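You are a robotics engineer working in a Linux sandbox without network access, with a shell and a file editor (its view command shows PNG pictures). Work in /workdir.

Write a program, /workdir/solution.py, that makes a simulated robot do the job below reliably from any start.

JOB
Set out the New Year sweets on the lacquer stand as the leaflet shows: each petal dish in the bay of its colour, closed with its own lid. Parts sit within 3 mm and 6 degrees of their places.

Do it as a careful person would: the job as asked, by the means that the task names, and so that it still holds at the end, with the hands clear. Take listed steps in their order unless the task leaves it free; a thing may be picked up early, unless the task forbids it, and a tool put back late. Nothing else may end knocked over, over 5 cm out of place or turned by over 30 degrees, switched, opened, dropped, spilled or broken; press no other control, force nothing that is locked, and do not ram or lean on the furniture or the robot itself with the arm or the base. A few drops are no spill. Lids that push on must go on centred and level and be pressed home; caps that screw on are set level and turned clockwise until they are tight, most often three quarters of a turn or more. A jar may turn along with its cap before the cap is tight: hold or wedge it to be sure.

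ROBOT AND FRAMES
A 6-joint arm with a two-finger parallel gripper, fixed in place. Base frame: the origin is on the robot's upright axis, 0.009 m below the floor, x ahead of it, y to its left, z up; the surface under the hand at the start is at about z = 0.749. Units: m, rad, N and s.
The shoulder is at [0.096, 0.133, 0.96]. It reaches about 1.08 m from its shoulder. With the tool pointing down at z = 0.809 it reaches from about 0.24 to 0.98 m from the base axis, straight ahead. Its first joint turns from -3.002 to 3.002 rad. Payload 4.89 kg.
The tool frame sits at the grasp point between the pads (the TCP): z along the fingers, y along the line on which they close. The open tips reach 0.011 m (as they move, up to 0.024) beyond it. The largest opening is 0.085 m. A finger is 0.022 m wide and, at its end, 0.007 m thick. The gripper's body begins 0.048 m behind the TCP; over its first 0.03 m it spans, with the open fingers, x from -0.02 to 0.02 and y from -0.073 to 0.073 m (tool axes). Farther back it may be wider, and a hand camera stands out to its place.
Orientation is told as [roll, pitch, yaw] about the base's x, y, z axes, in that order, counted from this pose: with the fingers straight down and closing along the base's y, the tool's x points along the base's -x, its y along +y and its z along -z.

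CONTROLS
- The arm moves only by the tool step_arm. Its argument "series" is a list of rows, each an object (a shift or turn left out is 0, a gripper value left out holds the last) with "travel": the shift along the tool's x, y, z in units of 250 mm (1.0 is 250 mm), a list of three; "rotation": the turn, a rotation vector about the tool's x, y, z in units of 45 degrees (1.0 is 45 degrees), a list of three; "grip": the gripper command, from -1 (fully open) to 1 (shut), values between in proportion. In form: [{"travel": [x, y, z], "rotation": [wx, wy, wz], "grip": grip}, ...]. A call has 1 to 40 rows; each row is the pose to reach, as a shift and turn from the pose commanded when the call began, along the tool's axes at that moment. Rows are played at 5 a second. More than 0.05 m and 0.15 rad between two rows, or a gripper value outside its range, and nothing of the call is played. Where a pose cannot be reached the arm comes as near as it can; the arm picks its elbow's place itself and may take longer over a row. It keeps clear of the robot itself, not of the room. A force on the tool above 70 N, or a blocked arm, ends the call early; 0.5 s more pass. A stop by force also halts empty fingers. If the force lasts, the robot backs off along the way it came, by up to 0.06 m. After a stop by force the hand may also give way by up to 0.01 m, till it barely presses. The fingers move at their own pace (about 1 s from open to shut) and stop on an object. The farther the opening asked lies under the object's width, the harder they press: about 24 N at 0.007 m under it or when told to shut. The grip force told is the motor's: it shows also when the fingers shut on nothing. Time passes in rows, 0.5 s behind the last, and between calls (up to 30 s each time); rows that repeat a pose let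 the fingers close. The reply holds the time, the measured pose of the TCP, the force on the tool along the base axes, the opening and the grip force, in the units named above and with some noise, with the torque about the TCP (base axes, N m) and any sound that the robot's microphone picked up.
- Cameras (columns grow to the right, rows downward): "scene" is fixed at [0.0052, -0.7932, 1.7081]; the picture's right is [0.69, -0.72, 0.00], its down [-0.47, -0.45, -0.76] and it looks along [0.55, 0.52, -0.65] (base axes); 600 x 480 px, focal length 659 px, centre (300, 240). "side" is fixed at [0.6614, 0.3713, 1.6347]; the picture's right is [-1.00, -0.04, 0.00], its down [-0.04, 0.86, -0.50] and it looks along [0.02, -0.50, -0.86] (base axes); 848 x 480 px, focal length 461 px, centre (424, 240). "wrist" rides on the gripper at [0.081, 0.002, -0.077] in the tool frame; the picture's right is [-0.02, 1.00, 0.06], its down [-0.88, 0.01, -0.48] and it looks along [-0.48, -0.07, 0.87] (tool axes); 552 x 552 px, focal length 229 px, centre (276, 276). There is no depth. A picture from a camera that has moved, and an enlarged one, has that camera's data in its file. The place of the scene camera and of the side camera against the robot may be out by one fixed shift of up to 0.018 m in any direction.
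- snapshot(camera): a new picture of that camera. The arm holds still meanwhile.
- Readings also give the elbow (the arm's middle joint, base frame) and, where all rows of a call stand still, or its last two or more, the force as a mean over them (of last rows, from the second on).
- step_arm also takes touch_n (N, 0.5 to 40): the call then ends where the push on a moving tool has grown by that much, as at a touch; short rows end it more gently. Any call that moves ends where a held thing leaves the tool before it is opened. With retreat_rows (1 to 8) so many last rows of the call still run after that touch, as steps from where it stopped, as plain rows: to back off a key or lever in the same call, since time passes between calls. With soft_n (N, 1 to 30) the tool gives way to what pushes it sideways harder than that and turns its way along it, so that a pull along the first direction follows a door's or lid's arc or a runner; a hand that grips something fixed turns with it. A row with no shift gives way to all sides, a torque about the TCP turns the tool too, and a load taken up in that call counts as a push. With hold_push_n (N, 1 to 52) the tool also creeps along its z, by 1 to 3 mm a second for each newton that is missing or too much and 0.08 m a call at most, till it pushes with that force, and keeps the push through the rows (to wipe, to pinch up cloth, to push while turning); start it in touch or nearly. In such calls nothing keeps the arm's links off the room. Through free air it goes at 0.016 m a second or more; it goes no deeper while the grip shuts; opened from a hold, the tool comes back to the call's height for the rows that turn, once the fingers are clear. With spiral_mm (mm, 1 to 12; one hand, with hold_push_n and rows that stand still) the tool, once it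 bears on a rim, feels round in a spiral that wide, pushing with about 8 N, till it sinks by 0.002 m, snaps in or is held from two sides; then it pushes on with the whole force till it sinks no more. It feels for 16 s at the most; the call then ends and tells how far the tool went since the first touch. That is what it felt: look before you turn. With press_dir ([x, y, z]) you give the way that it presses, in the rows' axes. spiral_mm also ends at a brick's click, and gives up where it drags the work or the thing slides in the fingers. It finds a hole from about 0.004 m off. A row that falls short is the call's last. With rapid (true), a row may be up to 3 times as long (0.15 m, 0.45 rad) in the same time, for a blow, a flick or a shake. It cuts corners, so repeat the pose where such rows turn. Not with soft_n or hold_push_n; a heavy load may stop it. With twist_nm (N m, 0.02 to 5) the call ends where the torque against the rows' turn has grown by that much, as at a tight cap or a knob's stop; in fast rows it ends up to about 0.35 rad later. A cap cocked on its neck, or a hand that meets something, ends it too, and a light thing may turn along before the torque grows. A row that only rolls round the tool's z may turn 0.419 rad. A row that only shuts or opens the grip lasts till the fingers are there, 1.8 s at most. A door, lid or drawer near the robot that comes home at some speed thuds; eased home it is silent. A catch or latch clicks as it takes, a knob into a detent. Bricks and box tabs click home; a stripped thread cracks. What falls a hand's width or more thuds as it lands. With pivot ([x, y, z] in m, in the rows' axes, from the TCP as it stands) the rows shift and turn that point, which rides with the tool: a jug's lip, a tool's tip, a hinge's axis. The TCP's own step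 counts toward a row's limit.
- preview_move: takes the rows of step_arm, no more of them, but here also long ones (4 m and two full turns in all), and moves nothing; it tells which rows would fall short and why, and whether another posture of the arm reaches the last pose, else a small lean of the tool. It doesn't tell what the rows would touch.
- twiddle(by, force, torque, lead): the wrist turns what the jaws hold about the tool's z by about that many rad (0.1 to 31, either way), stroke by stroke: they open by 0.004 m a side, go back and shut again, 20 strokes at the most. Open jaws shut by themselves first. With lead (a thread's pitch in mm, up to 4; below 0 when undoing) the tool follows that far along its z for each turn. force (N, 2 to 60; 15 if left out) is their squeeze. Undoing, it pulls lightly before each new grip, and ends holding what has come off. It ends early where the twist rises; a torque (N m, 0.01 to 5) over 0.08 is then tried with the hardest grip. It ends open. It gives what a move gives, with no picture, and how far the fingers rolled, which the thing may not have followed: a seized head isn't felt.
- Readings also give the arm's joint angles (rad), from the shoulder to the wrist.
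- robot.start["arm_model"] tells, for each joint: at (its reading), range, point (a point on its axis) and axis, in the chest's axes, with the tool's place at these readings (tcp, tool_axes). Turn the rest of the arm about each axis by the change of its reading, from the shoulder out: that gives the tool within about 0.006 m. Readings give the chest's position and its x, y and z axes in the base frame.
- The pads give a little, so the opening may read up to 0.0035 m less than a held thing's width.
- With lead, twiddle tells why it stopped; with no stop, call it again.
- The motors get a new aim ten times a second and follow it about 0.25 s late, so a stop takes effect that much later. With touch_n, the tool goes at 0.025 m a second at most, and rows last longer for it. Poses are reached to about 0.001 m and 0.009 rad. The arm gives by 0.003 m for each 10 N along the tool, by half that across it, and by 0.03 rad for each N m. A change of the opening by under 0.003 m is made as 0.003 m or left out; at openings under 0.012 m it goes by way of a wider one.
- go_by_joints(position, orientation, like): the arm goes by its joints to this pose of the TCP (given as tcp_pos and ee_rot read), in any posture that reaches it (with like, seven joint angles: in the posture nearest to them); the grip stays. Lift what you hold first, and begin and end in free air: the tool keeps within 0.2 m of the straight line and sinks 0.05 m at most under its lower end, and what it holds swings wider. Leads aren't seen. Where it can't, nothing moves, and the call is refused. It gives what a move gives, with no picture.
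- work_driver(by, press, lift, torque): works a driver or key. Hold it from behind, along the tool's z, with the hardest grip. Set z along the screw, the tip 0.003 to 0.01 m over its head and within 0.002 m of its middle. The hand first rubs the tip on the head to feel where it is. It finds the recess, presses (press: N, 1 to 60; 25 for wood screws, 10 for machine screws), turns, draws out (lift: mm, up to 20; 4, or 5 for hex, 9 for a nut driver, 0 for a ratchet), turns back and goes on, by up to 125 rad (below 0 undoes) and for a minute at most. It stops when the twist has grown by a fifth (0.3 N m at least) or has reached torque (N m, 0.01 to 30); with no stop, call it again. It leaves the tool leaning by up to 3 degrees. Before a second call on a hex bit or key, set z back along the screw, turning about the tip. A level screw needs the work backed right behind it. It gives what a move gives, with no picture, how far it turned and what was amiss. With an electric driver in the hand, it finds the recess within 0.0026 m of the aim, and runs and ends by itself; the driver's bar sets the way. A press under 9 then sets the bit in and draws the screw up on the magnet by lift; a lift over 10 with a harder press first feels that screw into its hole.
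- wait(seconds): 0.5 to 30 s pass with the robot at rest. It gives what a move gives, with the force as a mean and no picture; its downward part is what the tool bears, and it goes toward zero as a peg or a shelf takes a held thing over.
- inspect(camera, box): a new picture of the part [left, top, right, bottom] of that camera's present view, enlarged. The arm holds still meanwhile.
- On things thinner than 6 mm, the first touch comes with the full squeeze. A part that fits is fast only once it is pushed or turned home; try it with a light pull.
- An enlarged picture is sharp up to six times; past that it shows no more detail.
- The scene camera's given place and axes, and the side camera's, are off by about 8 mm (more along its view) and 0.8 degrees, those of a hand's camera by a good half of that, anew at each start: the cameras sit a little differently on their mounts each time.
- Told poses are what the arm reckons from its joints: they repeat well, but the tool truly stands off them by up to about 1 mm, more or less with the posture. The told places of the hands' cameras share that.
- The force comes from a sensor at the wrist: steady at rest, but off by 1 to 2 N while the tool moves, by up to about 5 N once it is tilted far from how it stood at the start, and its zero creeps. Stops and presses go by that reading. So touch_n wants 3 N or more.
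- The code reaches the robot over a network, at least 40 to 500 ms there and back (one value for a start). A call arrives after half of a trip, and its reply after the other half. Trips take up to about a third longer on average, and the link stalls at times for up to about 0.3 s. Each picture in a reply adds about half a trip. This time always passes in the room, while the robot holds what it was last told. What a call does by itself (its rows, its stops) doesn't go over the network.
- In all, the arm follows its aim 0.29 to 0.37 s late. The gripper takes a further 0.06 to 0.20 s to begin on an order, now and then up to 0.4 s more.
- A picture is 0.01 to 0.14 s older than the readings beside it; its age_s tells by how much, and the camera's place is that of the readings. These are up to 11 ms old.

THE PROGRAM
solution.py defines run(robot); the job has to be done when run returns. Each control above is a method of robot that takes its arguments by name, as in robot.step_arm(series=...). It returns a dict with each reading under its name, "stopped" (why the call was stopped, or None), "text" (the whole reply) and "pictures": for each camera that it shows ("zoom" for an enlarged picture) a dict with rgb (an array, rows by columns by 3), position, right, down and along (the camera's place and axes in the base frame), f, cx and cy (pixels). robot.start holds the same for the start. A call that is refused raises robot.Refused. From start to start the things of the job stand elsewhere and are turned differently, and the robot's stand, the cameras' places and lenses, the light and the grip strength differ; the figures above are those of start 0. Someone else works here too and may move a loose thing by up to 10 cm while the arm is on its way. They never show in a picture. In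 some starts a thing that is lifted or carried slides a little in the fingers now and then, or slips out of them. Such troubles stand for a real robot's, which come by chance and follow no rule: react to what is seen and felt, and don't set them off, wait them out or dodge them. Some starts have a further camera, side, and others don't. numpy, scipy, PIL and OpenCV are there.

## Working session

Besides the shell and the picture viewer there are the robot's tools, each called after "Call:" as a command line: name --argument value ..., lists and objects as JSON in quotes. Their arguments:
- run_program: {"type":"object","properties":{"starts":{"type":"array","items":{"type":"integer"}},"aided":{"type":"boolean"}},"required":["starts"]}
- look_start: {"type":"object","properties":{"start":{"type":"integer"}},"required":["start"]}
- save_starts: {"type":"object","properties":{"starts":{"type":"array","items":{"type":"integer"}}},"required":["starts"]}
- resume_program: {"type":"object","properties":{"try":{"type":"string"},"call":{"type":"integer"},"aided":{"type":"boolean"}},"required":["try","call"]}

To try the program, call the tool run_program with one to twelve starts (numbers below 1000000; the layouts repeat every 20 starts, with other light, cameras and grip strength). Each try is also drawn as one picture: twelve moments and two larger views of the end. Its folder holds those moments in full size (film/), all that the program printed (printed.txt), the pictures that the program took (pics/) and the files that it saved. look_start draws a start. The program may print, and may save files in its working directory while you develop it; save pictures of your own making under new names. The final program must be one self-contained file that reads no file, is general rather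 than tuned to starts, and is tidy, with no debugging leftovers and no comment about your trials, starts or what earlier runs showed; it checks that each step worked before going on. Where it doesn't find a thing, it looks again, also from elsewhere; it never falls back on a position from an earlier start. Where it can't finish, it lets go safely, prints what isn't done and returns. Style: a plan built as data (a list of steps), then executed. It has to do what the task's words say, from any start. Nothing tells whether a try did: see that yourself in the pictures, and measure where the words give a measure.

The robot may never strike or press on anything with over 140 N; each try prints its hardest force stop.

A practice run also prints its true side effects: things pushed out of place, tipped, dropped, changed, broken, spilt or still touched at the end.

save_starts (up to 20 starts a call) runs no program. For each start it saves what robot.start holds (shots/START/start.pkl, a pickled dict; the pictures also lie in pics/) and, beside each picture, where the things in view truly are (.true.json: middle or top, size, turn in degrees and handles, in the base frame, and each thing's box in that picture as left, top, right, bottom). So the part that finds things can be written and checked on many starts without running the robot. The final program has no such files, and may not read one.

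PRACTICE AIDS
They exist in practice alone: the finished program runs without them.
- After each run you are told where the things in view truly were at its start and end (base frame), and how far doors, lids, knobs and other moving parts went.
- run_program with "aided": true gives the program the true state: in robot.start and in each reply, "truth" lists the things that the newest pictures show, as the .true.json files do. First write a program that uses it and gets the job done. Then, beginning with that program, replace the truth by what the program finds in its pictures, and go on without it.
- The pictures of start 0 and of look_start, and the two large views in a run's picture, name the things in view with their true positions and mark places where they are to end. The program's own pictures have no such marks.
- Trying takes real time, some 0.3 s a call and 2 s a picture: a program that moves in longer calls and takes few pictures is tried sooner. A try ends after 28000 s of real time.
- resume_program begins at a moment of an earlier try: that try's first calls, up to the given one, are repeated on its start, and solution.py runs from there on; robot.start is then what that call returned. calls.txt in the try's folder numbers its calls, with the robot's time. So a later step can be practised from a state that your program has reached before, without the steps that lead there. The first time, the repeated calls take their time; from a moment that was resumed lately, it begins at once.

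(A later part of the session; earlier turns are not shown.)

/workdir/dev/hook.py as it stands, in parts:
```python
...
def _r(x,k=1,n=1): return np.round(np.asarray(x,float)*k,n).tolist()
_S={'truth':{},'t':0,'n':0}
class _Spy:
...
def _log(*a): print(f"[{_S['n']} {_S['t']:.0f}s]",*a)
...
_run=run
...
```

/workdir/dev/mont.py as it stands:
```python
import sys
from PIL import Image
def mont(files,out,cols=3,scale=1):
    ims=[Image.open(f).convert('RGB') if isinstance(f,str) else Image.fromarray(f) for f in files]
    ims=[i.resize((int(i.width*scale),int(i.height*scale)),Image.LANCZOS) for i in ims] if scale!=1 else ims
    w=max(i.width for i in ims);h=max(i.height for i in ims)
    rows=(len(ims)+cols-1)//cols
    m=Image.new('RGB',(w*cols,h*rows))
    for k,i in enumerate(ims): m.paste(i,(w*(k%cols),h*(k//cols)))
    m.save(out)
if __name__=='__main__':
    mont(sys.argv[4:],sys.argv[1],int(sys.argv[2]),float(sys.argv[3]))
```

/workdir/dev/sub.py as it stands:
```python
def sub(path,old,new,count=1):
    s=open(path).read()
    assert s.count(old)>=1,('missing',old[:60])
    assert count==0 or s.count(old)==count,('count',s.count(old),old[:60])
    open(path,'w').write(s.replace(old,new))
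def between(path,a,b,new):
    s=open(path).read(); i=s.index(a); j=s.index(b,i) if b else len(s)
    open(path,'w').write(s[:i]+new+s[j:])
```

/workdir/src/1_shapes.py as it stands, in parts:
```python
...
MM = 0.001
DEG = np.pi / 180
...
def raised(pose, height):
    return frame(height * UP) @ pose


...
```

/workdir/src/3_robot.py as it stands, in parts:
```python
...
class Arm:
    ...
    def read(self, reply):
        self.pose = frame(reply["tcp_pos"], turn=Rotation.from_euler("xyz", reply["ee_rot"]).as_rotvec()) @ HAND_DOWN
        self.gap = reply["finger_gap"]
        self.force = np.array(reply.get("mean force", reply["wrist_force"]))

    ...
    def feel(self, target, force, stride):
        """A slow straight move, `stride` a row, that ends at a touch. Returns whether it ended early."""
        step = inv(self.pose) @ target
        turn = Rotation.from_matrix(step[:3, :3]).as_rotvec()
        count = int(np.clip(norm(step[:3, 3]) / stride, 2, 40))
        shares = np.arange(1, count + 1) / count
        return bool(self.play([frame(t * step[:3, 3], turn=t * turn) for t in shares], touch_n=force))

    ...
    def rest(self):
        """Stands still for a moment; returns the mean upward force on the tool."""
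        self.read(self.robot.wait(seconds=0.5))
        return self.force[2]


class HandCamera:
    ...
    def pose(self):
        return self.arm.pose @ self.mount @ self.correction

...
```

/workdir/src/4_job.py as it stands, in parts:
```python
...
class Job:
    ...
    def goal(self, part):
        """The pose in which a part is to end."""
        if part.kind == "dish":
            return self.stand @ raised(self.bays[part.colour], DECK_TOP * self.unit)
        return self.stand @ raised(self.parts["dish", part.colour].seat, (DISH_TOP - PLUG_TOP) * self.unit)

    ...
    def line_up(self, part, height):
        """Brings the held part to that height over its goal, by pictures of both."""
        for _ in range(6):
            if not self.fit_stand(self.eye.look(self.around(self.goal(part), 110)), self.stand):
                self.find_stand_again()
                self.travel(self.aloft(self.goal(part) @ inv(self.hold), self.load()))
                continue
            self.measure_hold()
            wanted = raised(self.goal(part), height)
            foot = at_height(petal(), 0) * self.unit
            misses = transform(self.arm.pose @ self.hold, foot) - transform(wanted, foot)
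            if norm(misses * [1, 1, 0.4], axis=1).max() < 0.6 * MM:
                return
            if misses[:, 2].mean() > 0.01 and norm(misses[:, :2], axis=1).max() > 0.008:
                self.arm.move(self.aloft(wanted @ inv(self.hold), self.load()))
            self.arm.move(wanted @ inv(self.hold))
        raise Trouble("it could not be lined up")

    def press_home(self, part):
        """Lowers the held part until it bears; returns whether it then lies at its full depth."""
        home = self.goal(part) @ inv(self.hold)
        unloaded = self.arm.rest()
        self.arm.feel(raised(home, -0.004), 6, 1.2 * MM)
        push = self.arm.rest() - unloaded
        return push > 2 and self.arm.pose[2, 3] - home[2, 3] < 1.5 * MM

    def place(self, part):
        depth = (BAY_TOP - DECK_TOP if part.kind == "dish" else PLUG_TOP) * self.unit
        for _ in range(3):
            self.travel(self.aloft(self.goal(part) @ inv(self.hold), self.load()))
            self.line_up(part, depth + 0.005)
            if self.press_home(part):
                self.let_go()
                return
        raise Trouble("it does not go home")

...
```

```bash
cd /workdir && cat dev/hook.py dev/build.sh dev/sub.py dev/lib.py; ls runs runs/005_start0; head -150 runs/005_start0/printed.txt
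```

```text
# ---- practice logging
import time as _time
def _r(x,k=1,n=1): return np.round(np.asarray(x,float)*k,n).tolist()
_S={'truth':{},'t':0,'n':0}
class _Spy:
    def __init__(s,r): s._r=r; s.start=r.start; s.Refused=r.Refused; s._see(r.start)
    def _see(s,rep):
        _S['t']=rep.get('t',_S['t'])
        for t in rep.get('truth') or []: _S['truth'][t['name']]=t
    def __getattr__(s,n):
        def f(**k):
            _S['n']+=1
            rep=getattr(s._r,n)(**k); s._see(rep)
            if rep.get('stopped'): _log('   stopped:',rep['stopped'],rep.get('wrist_force'),rep.get('finger_gap'))
            for l in rep['text'].split('\n'):
                if 'sound' in l or 'heard' in l: _log('   ',l)
            return rep
        return f
def _log(*a): print(f"[{_S['n']} {_S['t']:.0f}s]",*a)
def _wrap(cls,name,after=None,before=None):
    f=getattr(cls,name)
    def g(self,*a,**k):
        if before: before(self,*a)
        r=f(self,*a,**k)
        if after: after(self,r,*a)
        return r
    setattr(cls,name,g)
_bf=best_fit
def best_fit(*a,**k):
    import sys
    r=_bf(*a,**k); who=sys._getframe(1).f_code.co_name
    if who!='calibrate': _log('   fit',who,round(r.support,2),_r(r.pose[:3,3],1e3),'yaw',_r(yaw_of(r.pose)/DEG),'tilt',_r(tilt_of(r.pose)/DEG))
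    return r
def _tr(p):
    t=_S['truth'].get(f'{p.colour} petal {p.kind}'); return t and (t['centre'],t['yaw'],t['tilt'])
_wrap(Job,'measure_stand',lambda s,r,*a:_log('stand',r,r and _r(s.stand[:3,3],1e3),'unit',_r(s.unit,1e3,4),_r(s.eye.correction[:3,3],1e3)))
_wrap(Job,'set_out',before=lambda s,*a:_log('==',*a))
_wrap(Job,'choose_grasp',lambda s,g,p:_log('  grasp twist',_r(yaw_of(g@HAND_DOWN)/DEG,1,0),'lean',_r(tilt_of(g@HAND_DOWN)/DEG,1,0),'room',_r(s.clearance(p,p.pose@g),1e3)))
_wrap(Job,'measure_hold',lambda s,r:_log('  hold',_r(s.hold[:3,3],1e3),_r(Rotation.from_matrix((HAND_DOWN@s.hold)[:3,:3]).as_euler('ZYX'),1/DEG),'gap',s.arm.gap,_tr(s.held)))
def _ph(s,r,p):
    e=inv(s.goal(p))@s.arm.pose@s.hold; _log('  press',r,'err',_r(e[:3,3],1e3,2),_r(Rotation.from_matrix(e[:3,:3]).as_rotvec(),1/DEG,2),'F',_r(s.arm.force))
_wrap(Job,'press_home',_ph,lambda s,p:_ph(s,'before',p))
_wrap(Job,'check_seat',lambda s,r,p:_log('  SEAT',p,_r((inv(s.bays[p.colour])@p.seat)[:2,3],1e3,2),_r(yaw_of(inv(s.bays[p.colour])@p.seat)/DEG),_tr(p)))
_run=run
def run(robot):
    t=_time.process_time(); _run(_Spy(robot)); print('cpu',round(_time.process_time()-t))
cd /workdir; cat src/*.py > solution.py; [ "$1" = dev ] && cat dev/hook.py >> solution.py; python3 -c "import solution"
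def sub(path,old,new,count=1):
    s=open(path).read()
    assert s.count(old)>=1,('missing',old[:60])
    assert count==0 or s.count(old)==count,('count',s.count(old),old[:60])
    open(path,'w').write(s.replace(old,new))
def between(path,a,b,new):
    s=open(path).read(); i=s.index(a); j=s.index(b,i) if b else len(s)
    open(path,'w').write(s[:i]+new+s[j:])
import glob,pickle,sys,time
sys.path[:0]=['/workdir','/workdir/dev']
for _f in sorted(glob.glob('/workdir/src/*.py')): exec(compile(open(_f).read(),_f,'exec'))
from mont import mont
from tools_truth import truth
np.set_printoptions(suppress=True,linewidth=200)
def tool_of(r):
    T=frame(r['tcp_pos']); T[:3,:3]=Rotation.from_euler('xyz',r['ee_rot']).as_matrix()@np.diag([-1.,1,-1]); return T
import functools
@functools.cache
def mount(s):
    st=pickle.load(open(f'/workdir/shots/{s}/start.pkl','rb')); return inv(tool_of(st))@View(st['pictures']['wrist']).told
def view_of(r,s,cor=np.eye(4),gap=.085):
    v=View(list(r['pictures'].values())[0],cor); v.cover(v.told@inv(mount(s)),hand_blocks(gap)); return v
def draw(v,edges=None,pose=None,k=2):
    im=cv2.resize(v.rgb.astype(np.uint8),None,fx=k,fy=k,interpolation=cv2.INTER_CUBIC)
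    cs,_=cv2.findContours(cv2.resize(v.covered,None,fx=k,fy=k),cv2.RETR_LIST,cv2.CHAIN_APPROX_NONE); cv2.drawContours(im,cs,-1,(0,255,255),1)
    if edges is not None:
        m=match_edges(v,edges,pose,.35*MM); ok={tuple(p) for p,e in zip(m.points,m.misses(pose)) if abs(e)<.3*MM}
        P=transform(pose,edges.points); rays=v.camera[:3,3]-P; px=v.project(P)
        sh=((edges.facing @ pose[:3, :3].T * rays).sum(axis=1) > 0)&v.shows(px)
        for p,q in zip(edges.points[sh],px[sh]):
            cv2.circle(im,tuple(np.round(((q+.5)*k-.5)*16).astype(int)),24,(0,255,0) if tuple(p) in ok else (255,0,255),-1,cv2.LINE_AA,4)
    return im
S12=(1,2,3,4,5,6,7,8,9,10,15,16)
runs:
002_start0
003_start0
004_start1
004_start10
004_start15
004_start16
004_start2
004_start3
004_start4
004_start5
004_start6
004_start7
004_start8
004_start9
005_start0

runs/005_start0:
calls.txt
film
film.png
pics
printed.txt
solution.py
[3 7s]    fit measure_stand 0.85 [654.5, -121.9, 753.0] yaw 62.9 tilt 0.0
[21 37s] stand True [655.2, -120.9, 748.7] unit 1.0011 [-0.9, 0.2, -9.0]
[35 67s]    fit fit_on_table 0.97 [578.8, 210.9, 748.8] yaw 61.9 tilt 0.0
[37 69s]    fit fit_on_table 0.99 [809.4, 178.2, 748.2] yaw 143.1 tilt 0.0
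[39 71s]    fit fit_on_table 0.52 [679.1, 100.6, 753.7] yaw 4.5 tilt 0.0
[40 71s]    fit fit_on_table 1.0 [673.0, 97.9, 748.8] yaw 4.4 tilt 0.0
[42 74s]    fit fit_on_table 0.97 [900.0, 88.1, 748.7] yaw -139.5 tilt 0.0
[44 76s]    fit fit_on_table 0.32 [1322.2, -64.3, 750.2] yaw 138.2 tilt 0.0
[46 78s]    fit fit_on_table 0.38 [1322.8, -64.2, 729.0] yaw 141.1 tilt 0.0
[47 78s]    fit fit_on_table 1.0 [876.8, -105.2, 748.2] yaw -91.8 tilt 0.0
[49 80s]    fit fit_on_table 0.96 [832.1, -275.5, 748.1] yaw -57.6 tilt 0.0
[50 80s]    fit fit_on_table 0.98 [790.2, -375.4, 748.4] yaw -178.0 tilt 0.0
[52 84s]    fit fit_on_table 1.0 [414.8, -196.7, 748.8] yaw -49.4 tilt 0.0
[54 87s]    fit fit_on_table 1.0 [642.8, -353.1, 748.5] yaw 42.0 tilt 0.0
[55 87s]    fit fit_on_table 0.98 [690.2, -481.2, 748.8] yaw 152.7 tilt 0.0
[55 87s] == dish white
[55 87s]   grasp twist -21.0 lean 0.0 room 20.2
[57 91s]    fit sight 0.98 [673.0, 97.7, 748.6] yaw 4.4 tilt 0.0
[60 95s]    fit sight 0.94 [673.1, 97.7, 748.7] yaw 4.5 tilt 0.0
[62 97s]    fit fit_askew 0.96 [673.2, 97.9, 748.7] yaw 4.6 tilt 0.1
[62 97s]   hold [13.0, -5.1, 37.2] [21.1, -0.3, -0.0] gap 0.054 ([0.673, 0.098, 0.768], 5.0, 0)
[65 102s]    fit fit_stand 0.96 [655.4, -120.4, 748.9] yaw 62.8 tilt 0.0
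[66 102s]    fit fit_askew 0.91 [668.0, -201.0, 822.2] yaw -81.1 tilt 0.3
[66 102s]   hold [13.0, -5.1, 37.2] [21.1, -0.3, -0.0] gap 0.054 ([0.668, -0.201, 0.841], -81.0, 0)
[68 104s]    fit fit_stand 0.96 [655.7, -120.5, 748.9] yaw 62.8 tilt 0.0
[69 104s]    fit fit_askew 0.94 [668.2, -199.4, 781.3] yaw -81.4 tilt 0.1
[69 104s]   hold [13.0, -5.1, 37.2] [21.1, -0.3, 0.0] gap 0.054 ([0.668, -0.2, 0.8], -81.0, 0)
[71 106s]    fit fit_stand 0.98 [655.4, -120.5, 748.8] yaw 62.8 tilt 0.0
[72 106s]    fit fit_askew 0.92 [668.6, -200.2, 781.6] yaw -81.4 tilt 0.1
[72 106s]   hold [13.0, -5.1, 37.2] [21.1, -0.3, 0.0] gap 0.054 ([0.669, -0.201, 0.801], -81.0, 0)
[74 108s]    fit fit_stand 0.97 [655.6, -120.3, 748.8] yaw 62.8 tilt 0.0
[75 108s]    fit fit_askew 0.93 [667.7, -200.4, 780.9] yaw -81.4 tilt 0.0
[75 108s]   hold [13.0, -5.1, 37.2] [21.1, -0.3, 0.0] gap 0.054 ([0.667, -0.201, 0.8], -81.0, 0)
[77 110s]    fit fit_stand 0.96 [655.4, -120.3, 749.0] yaw 62.8 tilt 0.0
[78 110s]    fit fit_askew 0.91 [667.9, -200.0, 781.4] yaw -80.9 tilt 0.1
[78 110s]   hold [13.0, -5.1, 37.2] [21.1, -0.4, 0.0] gap 0.054 ([0.668, -0.2, 0.8], -81.0, 0)
[78 110s]   press before err [-0.31, -0.09, 15.21] [0.04, -0.05, 0.37] F [0.5, 0.4, -1.8]
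[80 116s]    stopped: stopped in row 16: the force on the tool changed by as much as was asked; the commanded pose now lies on the row's line, as far along as the tool got [0.2, 0.6, 0.4] 0.054
[81 117s]   press True err [0.13, 0.23, -0.25] [-0.08, 0.12, 0.08] F [0.4, 0.2, 0.3]
[84 120s]    fit fit_stand 0.98 [655.4, -120.5, 748.9] yaw 62.8 tilt 0.0
[85 120s]    fit check_seat 0.99 [668.0, -199.9, 765.8] yaw -81.3 tilt 0.3
[85 120s]   SEAT the white dish [-0.01, 0.5] -0.0 ([0.668, -0.201, 0.784], -81.0, 0)
[85 120s] == dish blue
[85 120s]   grasp twist 21.0 lean 0.0 room 0.2
[88 130s]    fit sight 0.97 [809.6, 178.4, 748.7] yaw 143.2 tilt 0.0
[91 134s]    fit sight 0.98 [809.6, 178.5, 748.8] yaw 143.2 tilt 0.0
[93 136s]    fit fit_askew 0.99 [809.4, 178.4, 748.7] yaw 143.1 tilt 0.2
[93 136s]   hold [13.0, 4.4, 37.3] [-20.9, -0.1, 0.2] gap 0.054 ([0.809, 0.178, 0.768], 143.0, 0)
[97 148s]    fit fit_stand 0.99 [655.6, -120.7, 748.9] yaw 62.7 tilt 0.0
[98 148s]    fit fit_askew 0.99 [583.4, -157.5, 823.3] yaw -153.3 tilt 0.2
[98 148s]   hold [12.9, 4.4, 37.4] [-20.9, -0.1, 0.2] gap 0.054 ([0.583, -0.158, 0.842], -153.0, 0)
[100 150s]    fit fit_stand 0.99 [655.6, -120.5, 748.6] yaw 62.8 tilt 0.0
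[101 150s]    fit fit_askew 0.99 [584.0, -156.8, 781.2] yaw -153.3 tilt 0.1
[101 150s]   hold [12.9, 4.4, 37.4] [-20.8, -0.1, 0.2] gap 0.054 ([0.584, -0.157, 0.8], -153.0, 0)
[101 150s]   press before err [-0.22, 0.16, 16.16] [0.16, 0.01, -0.02] F [0.0, 0.3, -1.4]
[103 155s]    stopped: stopped in row 16: the force on the tool changed by as much as was asked; the commanded pose now lies on the row's line, as far along as the tool got [0.3, 0.3, 0.3] 0.054
[104 156s]   press False err [-0.04, -0.58, 0.13] [-0.22, -0.13, -0.02] F [0.4, 0.1, 0.3]
[107 160s]    fit fit_stand 1.0 [655.7, -120.5, 748.8] yaw 62.8 tilt 0.0
[108 160s]    fit fit_askew 0.99 [583.7, -156.3, 823.0] yaw -153.2 tilt 0.2
[108 160s]   hold [12.9, 4.4, 37.4] [-20.8, -0.2, 0.3] gap 0.054 ([0.583, -0.157, 0.842], -153.0, 0)
[110 162s]    fit fit_stand 0.99 [655.6, -120.7, 748.8] yaw 62.8 tilt 0.0
[111 162s]    fit fit_askew 1.0 [584.3, -157.5, 781.8] yaw -153.2 tilt 0.4
[111 162s]   hold [12.9, 4.4, 37.4] [-20.8, -0.1, 0.3] gap 0.054 ([0.584, -0.158, 0.801], -153.0, 0)
[113 164s]    fit fit_stand 1.0 [655.6, -120.6, 748.8] yaw 62.8 tilt 0.0
[114 164s]    fit fit_askew 1.0 [583.4, -156.8, 781.0] yaw -153.2 tilt 0.2
[114 164s]   hold [13.0, 4.4, 37.3] [-20.8, -0.1, 0.3] gap 0.054 ([0.583, -0.157, 0.8], -153.0, 0)
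[114 164s]   press before err [0.27, -0.48, 15.31] [0.17, -0.15, -0.0] F [0.2, -0.2, -1.7]
[116 169s]    stopped: stopped in row 16: the force on the tool changed by as much as was asked; the commanded pose now lies on the row's line, as far along as the tool got [0.3, 0.0, 0.3] 0.054
[117 170s]   press False err [0.01, -0.09, -0.02] [-0.21, -0.29, -0.0] F [0.2, -0.0, 0.2]
[120 174s]    fit fit_stand 0.99 [655.5, -120.7, 748.7] yaw 62.7 tilt 0.0
[121 174s]    fit fit_askew 0.99 [584.0, -157.1, 823.4] yaw -153.2 tilt 0.3
[121 174s]   hold [12.9, 4.4, 37.4] [-20.8, -0.1, 0.3] gap 0.054 ([0.584, -0.158, 0.842], -153.0, 0)
[123 176s]    fit fit_stand 0.99 [655.3, -120.6, 748.8] yaw 62.8 tilt 0.0
[124 176s]    fit fit_askew 0.99 [583.4, -156.9, 780.9] yaw -153.2 tilt 0.2
[124 176s]   hold [13.0, 4.4, 37.3] [-20.8, -0.1, 0.3] gap 0.054 ([0.583, -0.157, 0.8], -153.0, 0)
[124 176s]   press before err [-0.33, -0.03, 15.43] [0.1, -0.13, 0.03] F [-0.1, 0.5, -1.5]
[126 181s]    stopped: stopped in row 16: the force on the tool changed by as much as was asked; the commanded pose now lies on the row's line, as far along as the tool got [0.0, 0.2, 0.3] 0.054
[127 182s]   press False err [-0.01, 0.17, -0.28] [0.01, 0.27, 0.03] F [0.0, 0.2, 0.0]
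Setting out the blue dish: it does not go home.
[131 202s]    stopped: stopped in row 39: the force on the tool changed by as much as was asked; the commanded pose now lies on the row's line, as far along as the tool got [-0.2, 0.3, -0.2] 0.054
[133 206s]   grasp twist 21.0 lean 0.0 room 0.8
[135 208s]    fit sight 0.97 [809.6, 178.3, 748.5] yaw 143.2 tilt 0.2
[138 212s]    fit sight 0.97 [809.6, 178.4, 748.6] yaw 143.2 tilt 0.2
[140 214s]    fit fit_askew 0.99 [809.6, 178.7, 748.5] yaw 142.9 tilt 0.2
[140 214s]   hold [13.8, 4.4, 36.9] [-21.0, 0.0, 0.3] gap 0.054 ([0.809, 0.178, 0.768], 143.0, 0)
[144 226s]    fit fit_stand 0.99 [655.4, -120.7, 748.9] yaw 62.8 tilt 0.0
[145 226s]    fit fit_askew 0.98 [583.8, -157.8, 823.5] yaw -153.0 tilt 0.2
[145 226s]   hold [13.7, 4.5, 36.9] [-20.9, -0.0, 0.3] gap 0.054 ([0.584, -0.158, 0.842], -153.0, 0)
[147 228s]    fit fit_stand 0.99 [655.4, -120.7, 748.7] yaw 62.8 tilt 0.0
[148 228s]    fit fit_askew 1.0 [583.2, -156.8, 781.5] yaw -153.5 tilt 0.2
[148 228s]   hold [13.8, 4.4, 36.9] [-20.9, 0.0, 0.3] gap 0.054 ([0.583, -0.157, 0.801], -153.0, 0)
[148 228s]   press before err [0.18, -0.19, 16.06] [0.19, 0.1, -0.17] F [0.4, 0.4, -1.1]
[150 233s]    stopped: stopped in row 16: the force on the tool changed by as much as was asked; the commanded pose now lies on the row's line, as far along as the tool got [0.4, 0.0, 0.6] 0.054
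[151 234s]   press False err [-0.17, -0.23, 0.03] [-0.24, -0.07, -0.23] F [0.4, -0.0, 0.6]
[154 237s]    fit fit_stand 1.0 [655.5, -120.6, 748.9] yaw 62.8 tilt 0.0
[155 237s]    fit fit_askew 0.99 [584.0, -157.4, 823.6] yaw -153.0 tilt 0.2
[155 237s]   hold [13.7, 4.5, 37.0] [-20.9, -0.1, 0.3] gap 0.054 ([0.584, -0.158, 0.843], -153.0, 0)
[157 239s]    fit fit_stand 0.99 [655.4, -120.7, 748.9] yaw 62.8 tilt 0.0
[158 239s]    fit fit_askew 1.0 [583.2, -156.3, 781.9] yaw -153.0 tilt 0.2
[158 239s]   hold [13.8, 4.4, 36.9] [-20.9, -0.0, 0.3] gap 0.054 ([0.583, -0.157, 0.801], -153.0, 0)
[160 241s]    fit fit_stand 0.99 [655.6, -120.6, 748.9] yaw 62.7 tilt 0.0
[161 241s]    fit fit_askew 1.0 [583.6, -157.5, 781.2] yaw -153.5 tilt 0.2
[161 241s]   hold [13.7, 4.4, 36.9] [-20.9, -0.0, 0.3] gap 0.054 ([0.583, -0.158, 0.8], -153.0, 0)
[163 243s]    fit fit_stand 0.99 [655.6, -120.7, 748.9] yaw 62.7 tilt 0.0
[164 243s]    fit fit_askew 1.0 [583.6, -157.5, 781.2] yaw -153.5 tilt 0.2
[164 243s]   hold [13.7, 4.4, 36.9] [-20.9, -0.0, 0.3] gap 0.054 ([0.583, -0.158, 0.8], -153.0, 0)
[166 245s]    fit fit_stand 0.99 [655.7, -120.6, 748.8] yaw 62.8 tilt 0.0
[167 245s]    fit fit_askew 1.0 [584.4, -156.8, 781.6] yaw -153.5 tilt 0.2
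[167 245s]   hold [13.7, 4.4, 36.9] [-20.9, -0.0, 0.3] gap 0.054 ([0.584, -0.157, 0.801], -153.0, 0)
[167 245s]   press before err [-0.43, 0.1, 15.92] [-0.17, 0.09, -0.23] F [0.1, 0.5, -1.5]
[169 250s]    stopped: stopped in row 16: the force on the tool changed by as much as was asked; the commanded pose now lies on the row's line, as far along as the tool got [0.2, 0.6, 0.9] 0.054
[170 251s]   press False err [-0.02, -0.2, -0.08] [0.39, -0.24, 0.28] F [0.2, 0.3, 0.3]
[173 255s]    fit fit_stand 0.99 [655.4, -120.7, 748.9] yaw 62.8 tilt 0.0
[174 255s]    fit fit_askew 0.98 [582.8, -157.1, 823.2] yaw -153.0 tilt 0.3
[174 255s]   hold [13.7, 4.4, 36.9] [-20.9, 0.1, 0.2] gap 0.054 ([0.583, -0.157, 0.842], -153.0, 0)
[176 257s]    fit fit_stand 1.0 [655.5, -120.8, 748.9] yaw 62.8 tilt 0.0
[177 257s]    fit fit_askew 1.0 [584.4, -157.4, 782.1] yaw -153.3 tilt 0.2
[177 257s]   hold [13.8, 4.4, 36.9] [-20.9, 0.1, 0.2] gap 0.054 ([0.584, -0.158, 0.801], -153.0, 0)
[179 259s]    fit fit_stand 0.99 [655.5, -120.8, 749.0] yaw 62.8 tilt 0.0
[180 259s]    fit fit_askew 1.0 [583.6, -158.0, 781.5] yaw -153.3 tilt 0.3
[180 259s]   hold [13.8, 4.4, 36.9] [-20.9, 0.1, 0.2] gap 0.054 ([0.583, -0.158, 0.8], -153.0, 0)
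[182 261s]    fit fit_stand 1.0 [655.8, -120.6, 748.8] yaw 62.8 tilt 0.0
[183 261s]    fit fit_askew 1.0 [584.0, -156.7, 781.1] yaw -153.3 tilt 0.5
[183 261s]   hold [13.8, 4.4, 36.9] [-20.9, 0.1, 0.2] gap 0.054 ([0.584, -0.157, 0.8], -153.0, 0)
[183 261s]   press before err [0.08, -0.4, 15.52] [-0.24, -0.38, -0.09] F [0.4, 0.4, -1.6]
[185 266s]    stopped: stopped in row 16: the force on the tool changed by as much as was asked; the commanded pose now lies on the row's line, as far along as the tool got [0.4, 0.6, 0.4] 0.054
[186 267s]   press False err [-0.17, -0.39, -0.12] [0.1, -0.13, 0.03] F [0.6, 0.4, 0.0]
Setting out the blue dish: it does not go home.
[190 288s]    stopped: stopped in row 39: the force on the tool changed by as much as was asked; the commanded pose now lies on the row's line, as far along as the tool got [0.9, 0.5, 0.4] 0.054
[192 291s]   grasp twist 21.0 lean 0.0 room 0.4
[194 293s]    fit sight 0.97 [809.7, 178.1, 748.5] yaw 143.4 tilt 0.3
[197 297s]    fit sight 0.97 [809.6, 178.2, 748.5] yaw 143.3 tilt 0.3
[199 299s]    fit fit_askew 1.0 [809.8, 179.0, 748.5] yaw 143.0 tilt 0.2
[199 299s]   hold [12.9, 4.5, 37.3] [-21.6, -0.1, 0.0] gap 0.054 ([0.81, 0.179, 0.768], 143.0, 0)
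[203 311s]    fit fit_stand 0.99 [655.5, -120.7, 748.8] yaw 62.8 tilt 0.0
[204 311s]    fit fit_askew 0.97 [582.5, -156.1, 823.6] yaw -153.2 tilt 0.3
[204 311s]   hold [12.8, 4.5, 37.4] [-21.5, -0.1, 0.0] gap 0.054 ([0.582, -0.156, 0.843], -153.0, 0)
[206 313s]    fit fit_stand 0.98 [655.4, -120.6, 748.9] yaw 62.8 tilt 0.0
[207 313s]    fit fit_askew 0.99 [583.9, -157.3, 781.0] yaw -153.2 tilt 0.2
[207 313s]   hold [12.9, 4.5, 37.3] [-21.5, -0.1, -0.0] gap 0.054 ([0.584, -0.158, 0.8], -153.0, 0)
[209 315s]    fit fit_stand 0.99 [655.5, -120.7, 748.8] yaw 62.8 tilt 0.0
[210 315s]    fit fit_askew 0.99 [582.9, -157.0, 781.3] yaw -153.2 tilt 0.3
[210 315s]   hold [12.9, 4.5, 37.3] [-21.5, -0.1, -0.0] gap 0.054 ([0.583, -0.157, 0.8], -153.0, 0)
[212 317s]    fit fit_stand 0.99 [655.8, -120.8, 748.8] yaw 62.7 tilt 0.0
[213 317s]    fit fit_askew 0.99 [583.9, -156.4, 781.8] yaw -153.3 tilt 0.3
[213 317s]   hold [12.9, 4.5, 37.3] [-21.5, -0.1, -0.0] gap 0.054 ([0.583, -0.157, 0.801], -153.0, 0)
[215 319s]    fit fit_stand 1.0 [655.7, -120.7, 748.9] yaw 62.7 tilt 0.0
[216 319s]    fit fit_askew 1.0 [583.6, -158.0, 780.9] yaw -153.6 tilt 0.2
[216 319s]   hold [12.8, 4.5, 37.3] [-21.5, -0.1, -0.0] gap 0.054 ([0.583, -0.158, 0.8], -153.0, 0)
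[218 321s]    fit fit_stand 0.98 [655.5, -120.9, 748.8] yaw 62.8 tilt 0.0
```

```bash
cd /workdir && PYTHONPATH=dev python3 - <<'E'
from sub import *
between('src/4_job.py','''        home = self.goal(part) @ inv(self.hold)
        unloaded''','    def place(self','''        home = self.goal(part) @ inv(self.hold)
        bears = self.arm.feel(raised(home, -0.006), 6, 1.2 * MM)
        return bears and self.arm.pose[2, 3] - home[2, 3] < 1.5 * MM

''')
sub('src/4_job.py','.max() < 0.6 * MM:','.max() < MM:')
sub('src/3_robot.py','''        """Stands still for a moment; returns the mean upward force on the tool."""
        self.read(self.robot.wait(seconds=0.5))
        return self.force[2]
''','''        self.read(self.robot.wait(seconds=0.5))
''')
sub('dev/hook.py','''    t=_time.process_time(); _run(_Spy(robot)); print('cpu',round(_time.process_time()-t))''','''    t=_time.process_time(); spy=_Spy(robot); _run(spy); _log('cpu',round(_time.process_time()-t))
    if _S['truth']:
        spy.snapshot(camera='scene'); spy.snapshot(camera='wrist')
        T=_S['truth']; st=[t for n,t in T.items() if 'stand' in n][0]; u=st['size'][0]/275.3
        for k in ('dish','lid'):
            for i,c in enumerate(('pink','yellow','green','blue','white')):
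                t=T[f'{c} petal {k}']; a=st['yaw']+90+72*i
                e=np.array(t['centre'][:2])-st['centre'][:2]-80.45*u*np.array([np.cos(a*DEG),np.sin(a*DEG)])
                print('END',c,k,_r(norm(e),1e3),'z',t['centre'][2],'yaw',(t['yaw']-a+180)%360-180,'tilt',t['tilt'])''')
E
sh dev/build.sh dev; cat shots/0/pics/*scene*.true.json | head -c 1500; grep -n "==\|Setting" runs/005_start0/printed.txt | head -60
```

```text
{"time_s": 0.0, "things": [{"name": "lacquer sweets stand", "centre": [0.655, -0.121, 0.762], "size": [0.275, 0.274, 0.027], "yaw": -99.0, "tilt": 0, "foot_top_z": [0.749, 0.776], "box": [214, 240, 352, 343]}, {"name": "pink petal dish", "centre": [0.415, -0.196, 0.768], "size": [0.083, 0.054, 0.038], "yaw": -49.0, "tilt": 0, "foot_top_z": [0.749, 0.787], "box": [192, 358, 241, 396]}, {"name": "pink petal lid", "centre": [0.79, -0.375, 0.765], "size": [0.083, 0.054, 0.032], "yaw": -178.0, "tilt": 0, "foot_top_z": [0.749, 0.781], "box": [408, 305, 441, 333]}, {"name": "yellow petal dish", "centre": [0.643, -0.353, 0.768], "size": [0.083, 0.054, 0.038], "yaw": 42.0, "tilt": 0, "foot_top_z": [0.749, 0.787], "box": [354, 327, 385, 376]}, {"name": "yellow petal lid", "centre": [0.579, 0.211, 0.765], "size": [0.083, 0.054, 0.032], "yaw": 62.0, "tilt": 0, "foot_top_z": [0.749, 0.781], "box": [139, 222, 164, 247]}, {"name": "green petal dish", "centre": [0.832, -0.275, 0.768], "size": [0.083, 0.054, 0.038], "yaw": -57.0, "tilt": 0, "foot_top_z": [0.749, 0.787], "box": [378, 263, 420, 294]}, {"name": "green petal lid", "centre": [0.877, -0.105, 0.765], "size": [0.083, 0.054, 0.032], "yaw": -92.0, "tilt": 0, "foot_top_z": [0.749, 0.781], "box": [334, 225, 366, 247]}, {"name": "blue petal dish", "centre": [0.809, 0.178, 0.768], "size": [0.083, 0.054, 0.038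], "yaw": 143.0, "tilt": 0, "foot_top_z": [0.749, 0.787], "box": [221, 179, 257, 205]}, {"name": "blue petal lid", "centre": [0.9, 0.16:[55 87s] == dish white
43:[85 120s] == dish blue
79:Setting out the blue dish: it does not go home.
128:Setting out the blue dish: it does not go home.
153:Setting out the blue dish: it could not be lined up.
184:[261 392s] == dish green
235:[318 456s] == dish yellow
274:Setting out the yellow dish: it could not be lined up.
314:[410 565s] == dish pink
350:Setting out the pink dish: it does not go home.
356:Setting out the pink dish: it moved as the hand came down.
377:[486 667s] == lid white
419:Setting out the white lid: it could not be lined up.
462:Setting out the white lid: it does not go home.
511:Setting out the white lid: it does not go home.
557:Setting out the white lid: it could not be lined up.
609:Setting out the white lid: it does not go home.
658:Setting out the white lid: it does not go home.
660:[818 1090s] == lid blue
702:Setting out the blue lid: it does not go home.
742:Setting out the blue lid: it does not go home.
779:Setting out the blue lid: it does not go home.
813:Setting out the blue lid: it does not go home.
853:Setting out the blue lid: it does not go home.
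899:Setting out the blue lid: it does not go home.
901:[1107 1476s] == lid green
937:Setting out the green lid: it does not go home.
980:Setting out the green lid: it does not go home.
1017:Setting out the green lid: it does not go home.
1055:Setting out the green lid: it does not go home.
1116:Setting out the green lid: it does not go home.
1162:Setting out the green lid: it does not go home.
1164:[1429 1937s] == lid yellow
1206:Setting out the yellow lid: it does not go home.
1243:Setting out the yellow lid: it does not go home.
1295:Setting out the yellow lid: it does not go home.
1320:Setting out the yellow lid: it could not be lined up.
1354:Setting out the yellow lid: it could not be lined up.
1388:Setting out the yellow lid: it does not go home.
1390:[1701 2291s] == lid pink
1429:Setting out the pink lid: it does not go home.
1466:Setting out the pink lid: it does not go home.
1506:Setting out the pink lid: it does not go home.
1549:Setting out the pink lid: it could not be lined up.
1592:Setting out the pink lid: it does not go home.
1632:Setting out the pink lid: it does not go home.
```

```bash
cd /workdir && sed -n 345,376p runs/005_start0/printed.txt | cut -c1-200
```

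```text
[447 608s]    fit fit_askew 0.93 [734.7, -133.8, 781.6] yaw -9.3 tilt 0.0
[447 608s]   hold [12.5, -5.2, 36.9] [21.2, -0.3, -0.2] gap 0.054 ([0.735, -0.134, 0.801], -9.0, 0)
[447 608s]   press before err [0.1, -0.48, 16.05] [-0.04, -0.02, -0.04] F [0.7, 0.7, -1.6]
[449 613s]    stopped: stopped in row 16: the force on the tool changed by as much as was asked; the commanded pose now lies on the row's line, as far along as the tool got [1.2, 0.7, 0.3] 0.054
[450 614s]   press False err [0.4, -0.41, -0.39] [0.03, -0.17, -0.04] F [1.0, 0.7, 0.2]
Setting out the pink dish: it does not go home.
[453 627s]    stopped: stopped in row 39: the force on the tool changed by as much as was asked; the commanded pose now lies on the row's line, as far along as the tool got [0.7, 1.3, 0.8] 0.054
[455 631s]   grasp twist -21.0 lean 0.0 room 19.7
[457 633s]    fit sight 0.97 [414.9, -196.4, 748.7] yaw -49.4 tilt 0.1
[460 637s]    fit sight 0.15 [415.8, -191.5, 754.7] yaw -59.4 tilt 0.1
[460 637s]    fit fit_on_table 0.94 [427.1, -137.7, 749.0] yaw -47.1 tilt 0.0
Setting out the pink dish: it moved as the hand came down.
[462 640s]   grasp twist -21.0 lean 0.0 room 20.4
[464 642s]    fit sight 0.96 [427.1, -137.9, 748.7] yaw -47.1 tilt 0.0
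[467 646s]    fit sight 0.95 [427.2, -137.9, 748.7] yaw -47.1 tilt 0.0
[469 648s]    fit fit_askew 0.98 [427.1, -137.9, 748.6] yaw -47.0 tilt 0.2
[469 648s]   hold [12.9, -5.1, 36.7] [21.0, -0.3, -0.1] gap 0.054 ([0.427, -0.138, 0.768], -47.0, 0)
[472 653s]    fit fit_stand 0.93 [655.2, -120.7, 748.8] yaw 62.7 tilt 0.0
[473 653s]    fit fit_askew 0.92 [734.6, -134.3, 824.5] yaw -9.4 tilt 0.2
[473 653s]   hold [12.9, -5.1, 36.8] [21.0, -0.3, -0.0] gap 0.054 ([0.735, -0.134, 0.844], -9.0, 0)
[475 655s]    fit fit_stand 0.97 [655.3, -120.6, 749.1] yaw 62.8 tilt 0.0
[476 655s]    fit fit_askew 0.91 [734.9, -134.5, 780.7] yaw -9.5 tilt 0.1
[476 655s]   hold [13.0, -5.1, 36.7] [21.0, -0.3, -0.1] gap 0.054 ([0.735, -0.135, 0.8], -9.0, 0)
[478 657s]    fit fit_stand 0.94 [654.8, -120.7, 749.0] yaw 62.8 tilt 0.0
[479 657s]    fit fit_askew 0.94 [734.6, -133.1, 781.9] yaw -9.5 tilt 0.2
[479 657s]   hold [12.9, -5.1, 36.8] [21.0, -0.3, -0.0] gap 0.054 ([0.735, -0.133, 0.801], -9.0, 0)
[479 657s]   press before err [0.32, 0.06, 15.94] [0.19, -0.06, -0.21] F [1.1, 0.5, -1.5]
[481 662s]    stopped: stopped in row 16: the force on the tool changed by as much as was asked; the commanded pose now lies on the row's line, as far along as the tool got [1.2, 0.9, 0.4] 0.054
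[482 663s]   press True err [0.72, 0.19, -0.39] [-0.28, -0.19, 0.31] F [1.0, 0.8, 0.5]
[485 667s]    fit fit_stand 0.99 [654.9, -120.8, 748.8] yaw 62.7 tilt 0.0
[486 667s]    fit check_seat 0.97 [734.4, -133.4, 765.7] yaw -9.1 tilt 0.4
[486 667s]   SEAT the pink dish [0.14, 0.42] 0.2 ([0.735, -0.133, 0.784], -9.0, 0)
```

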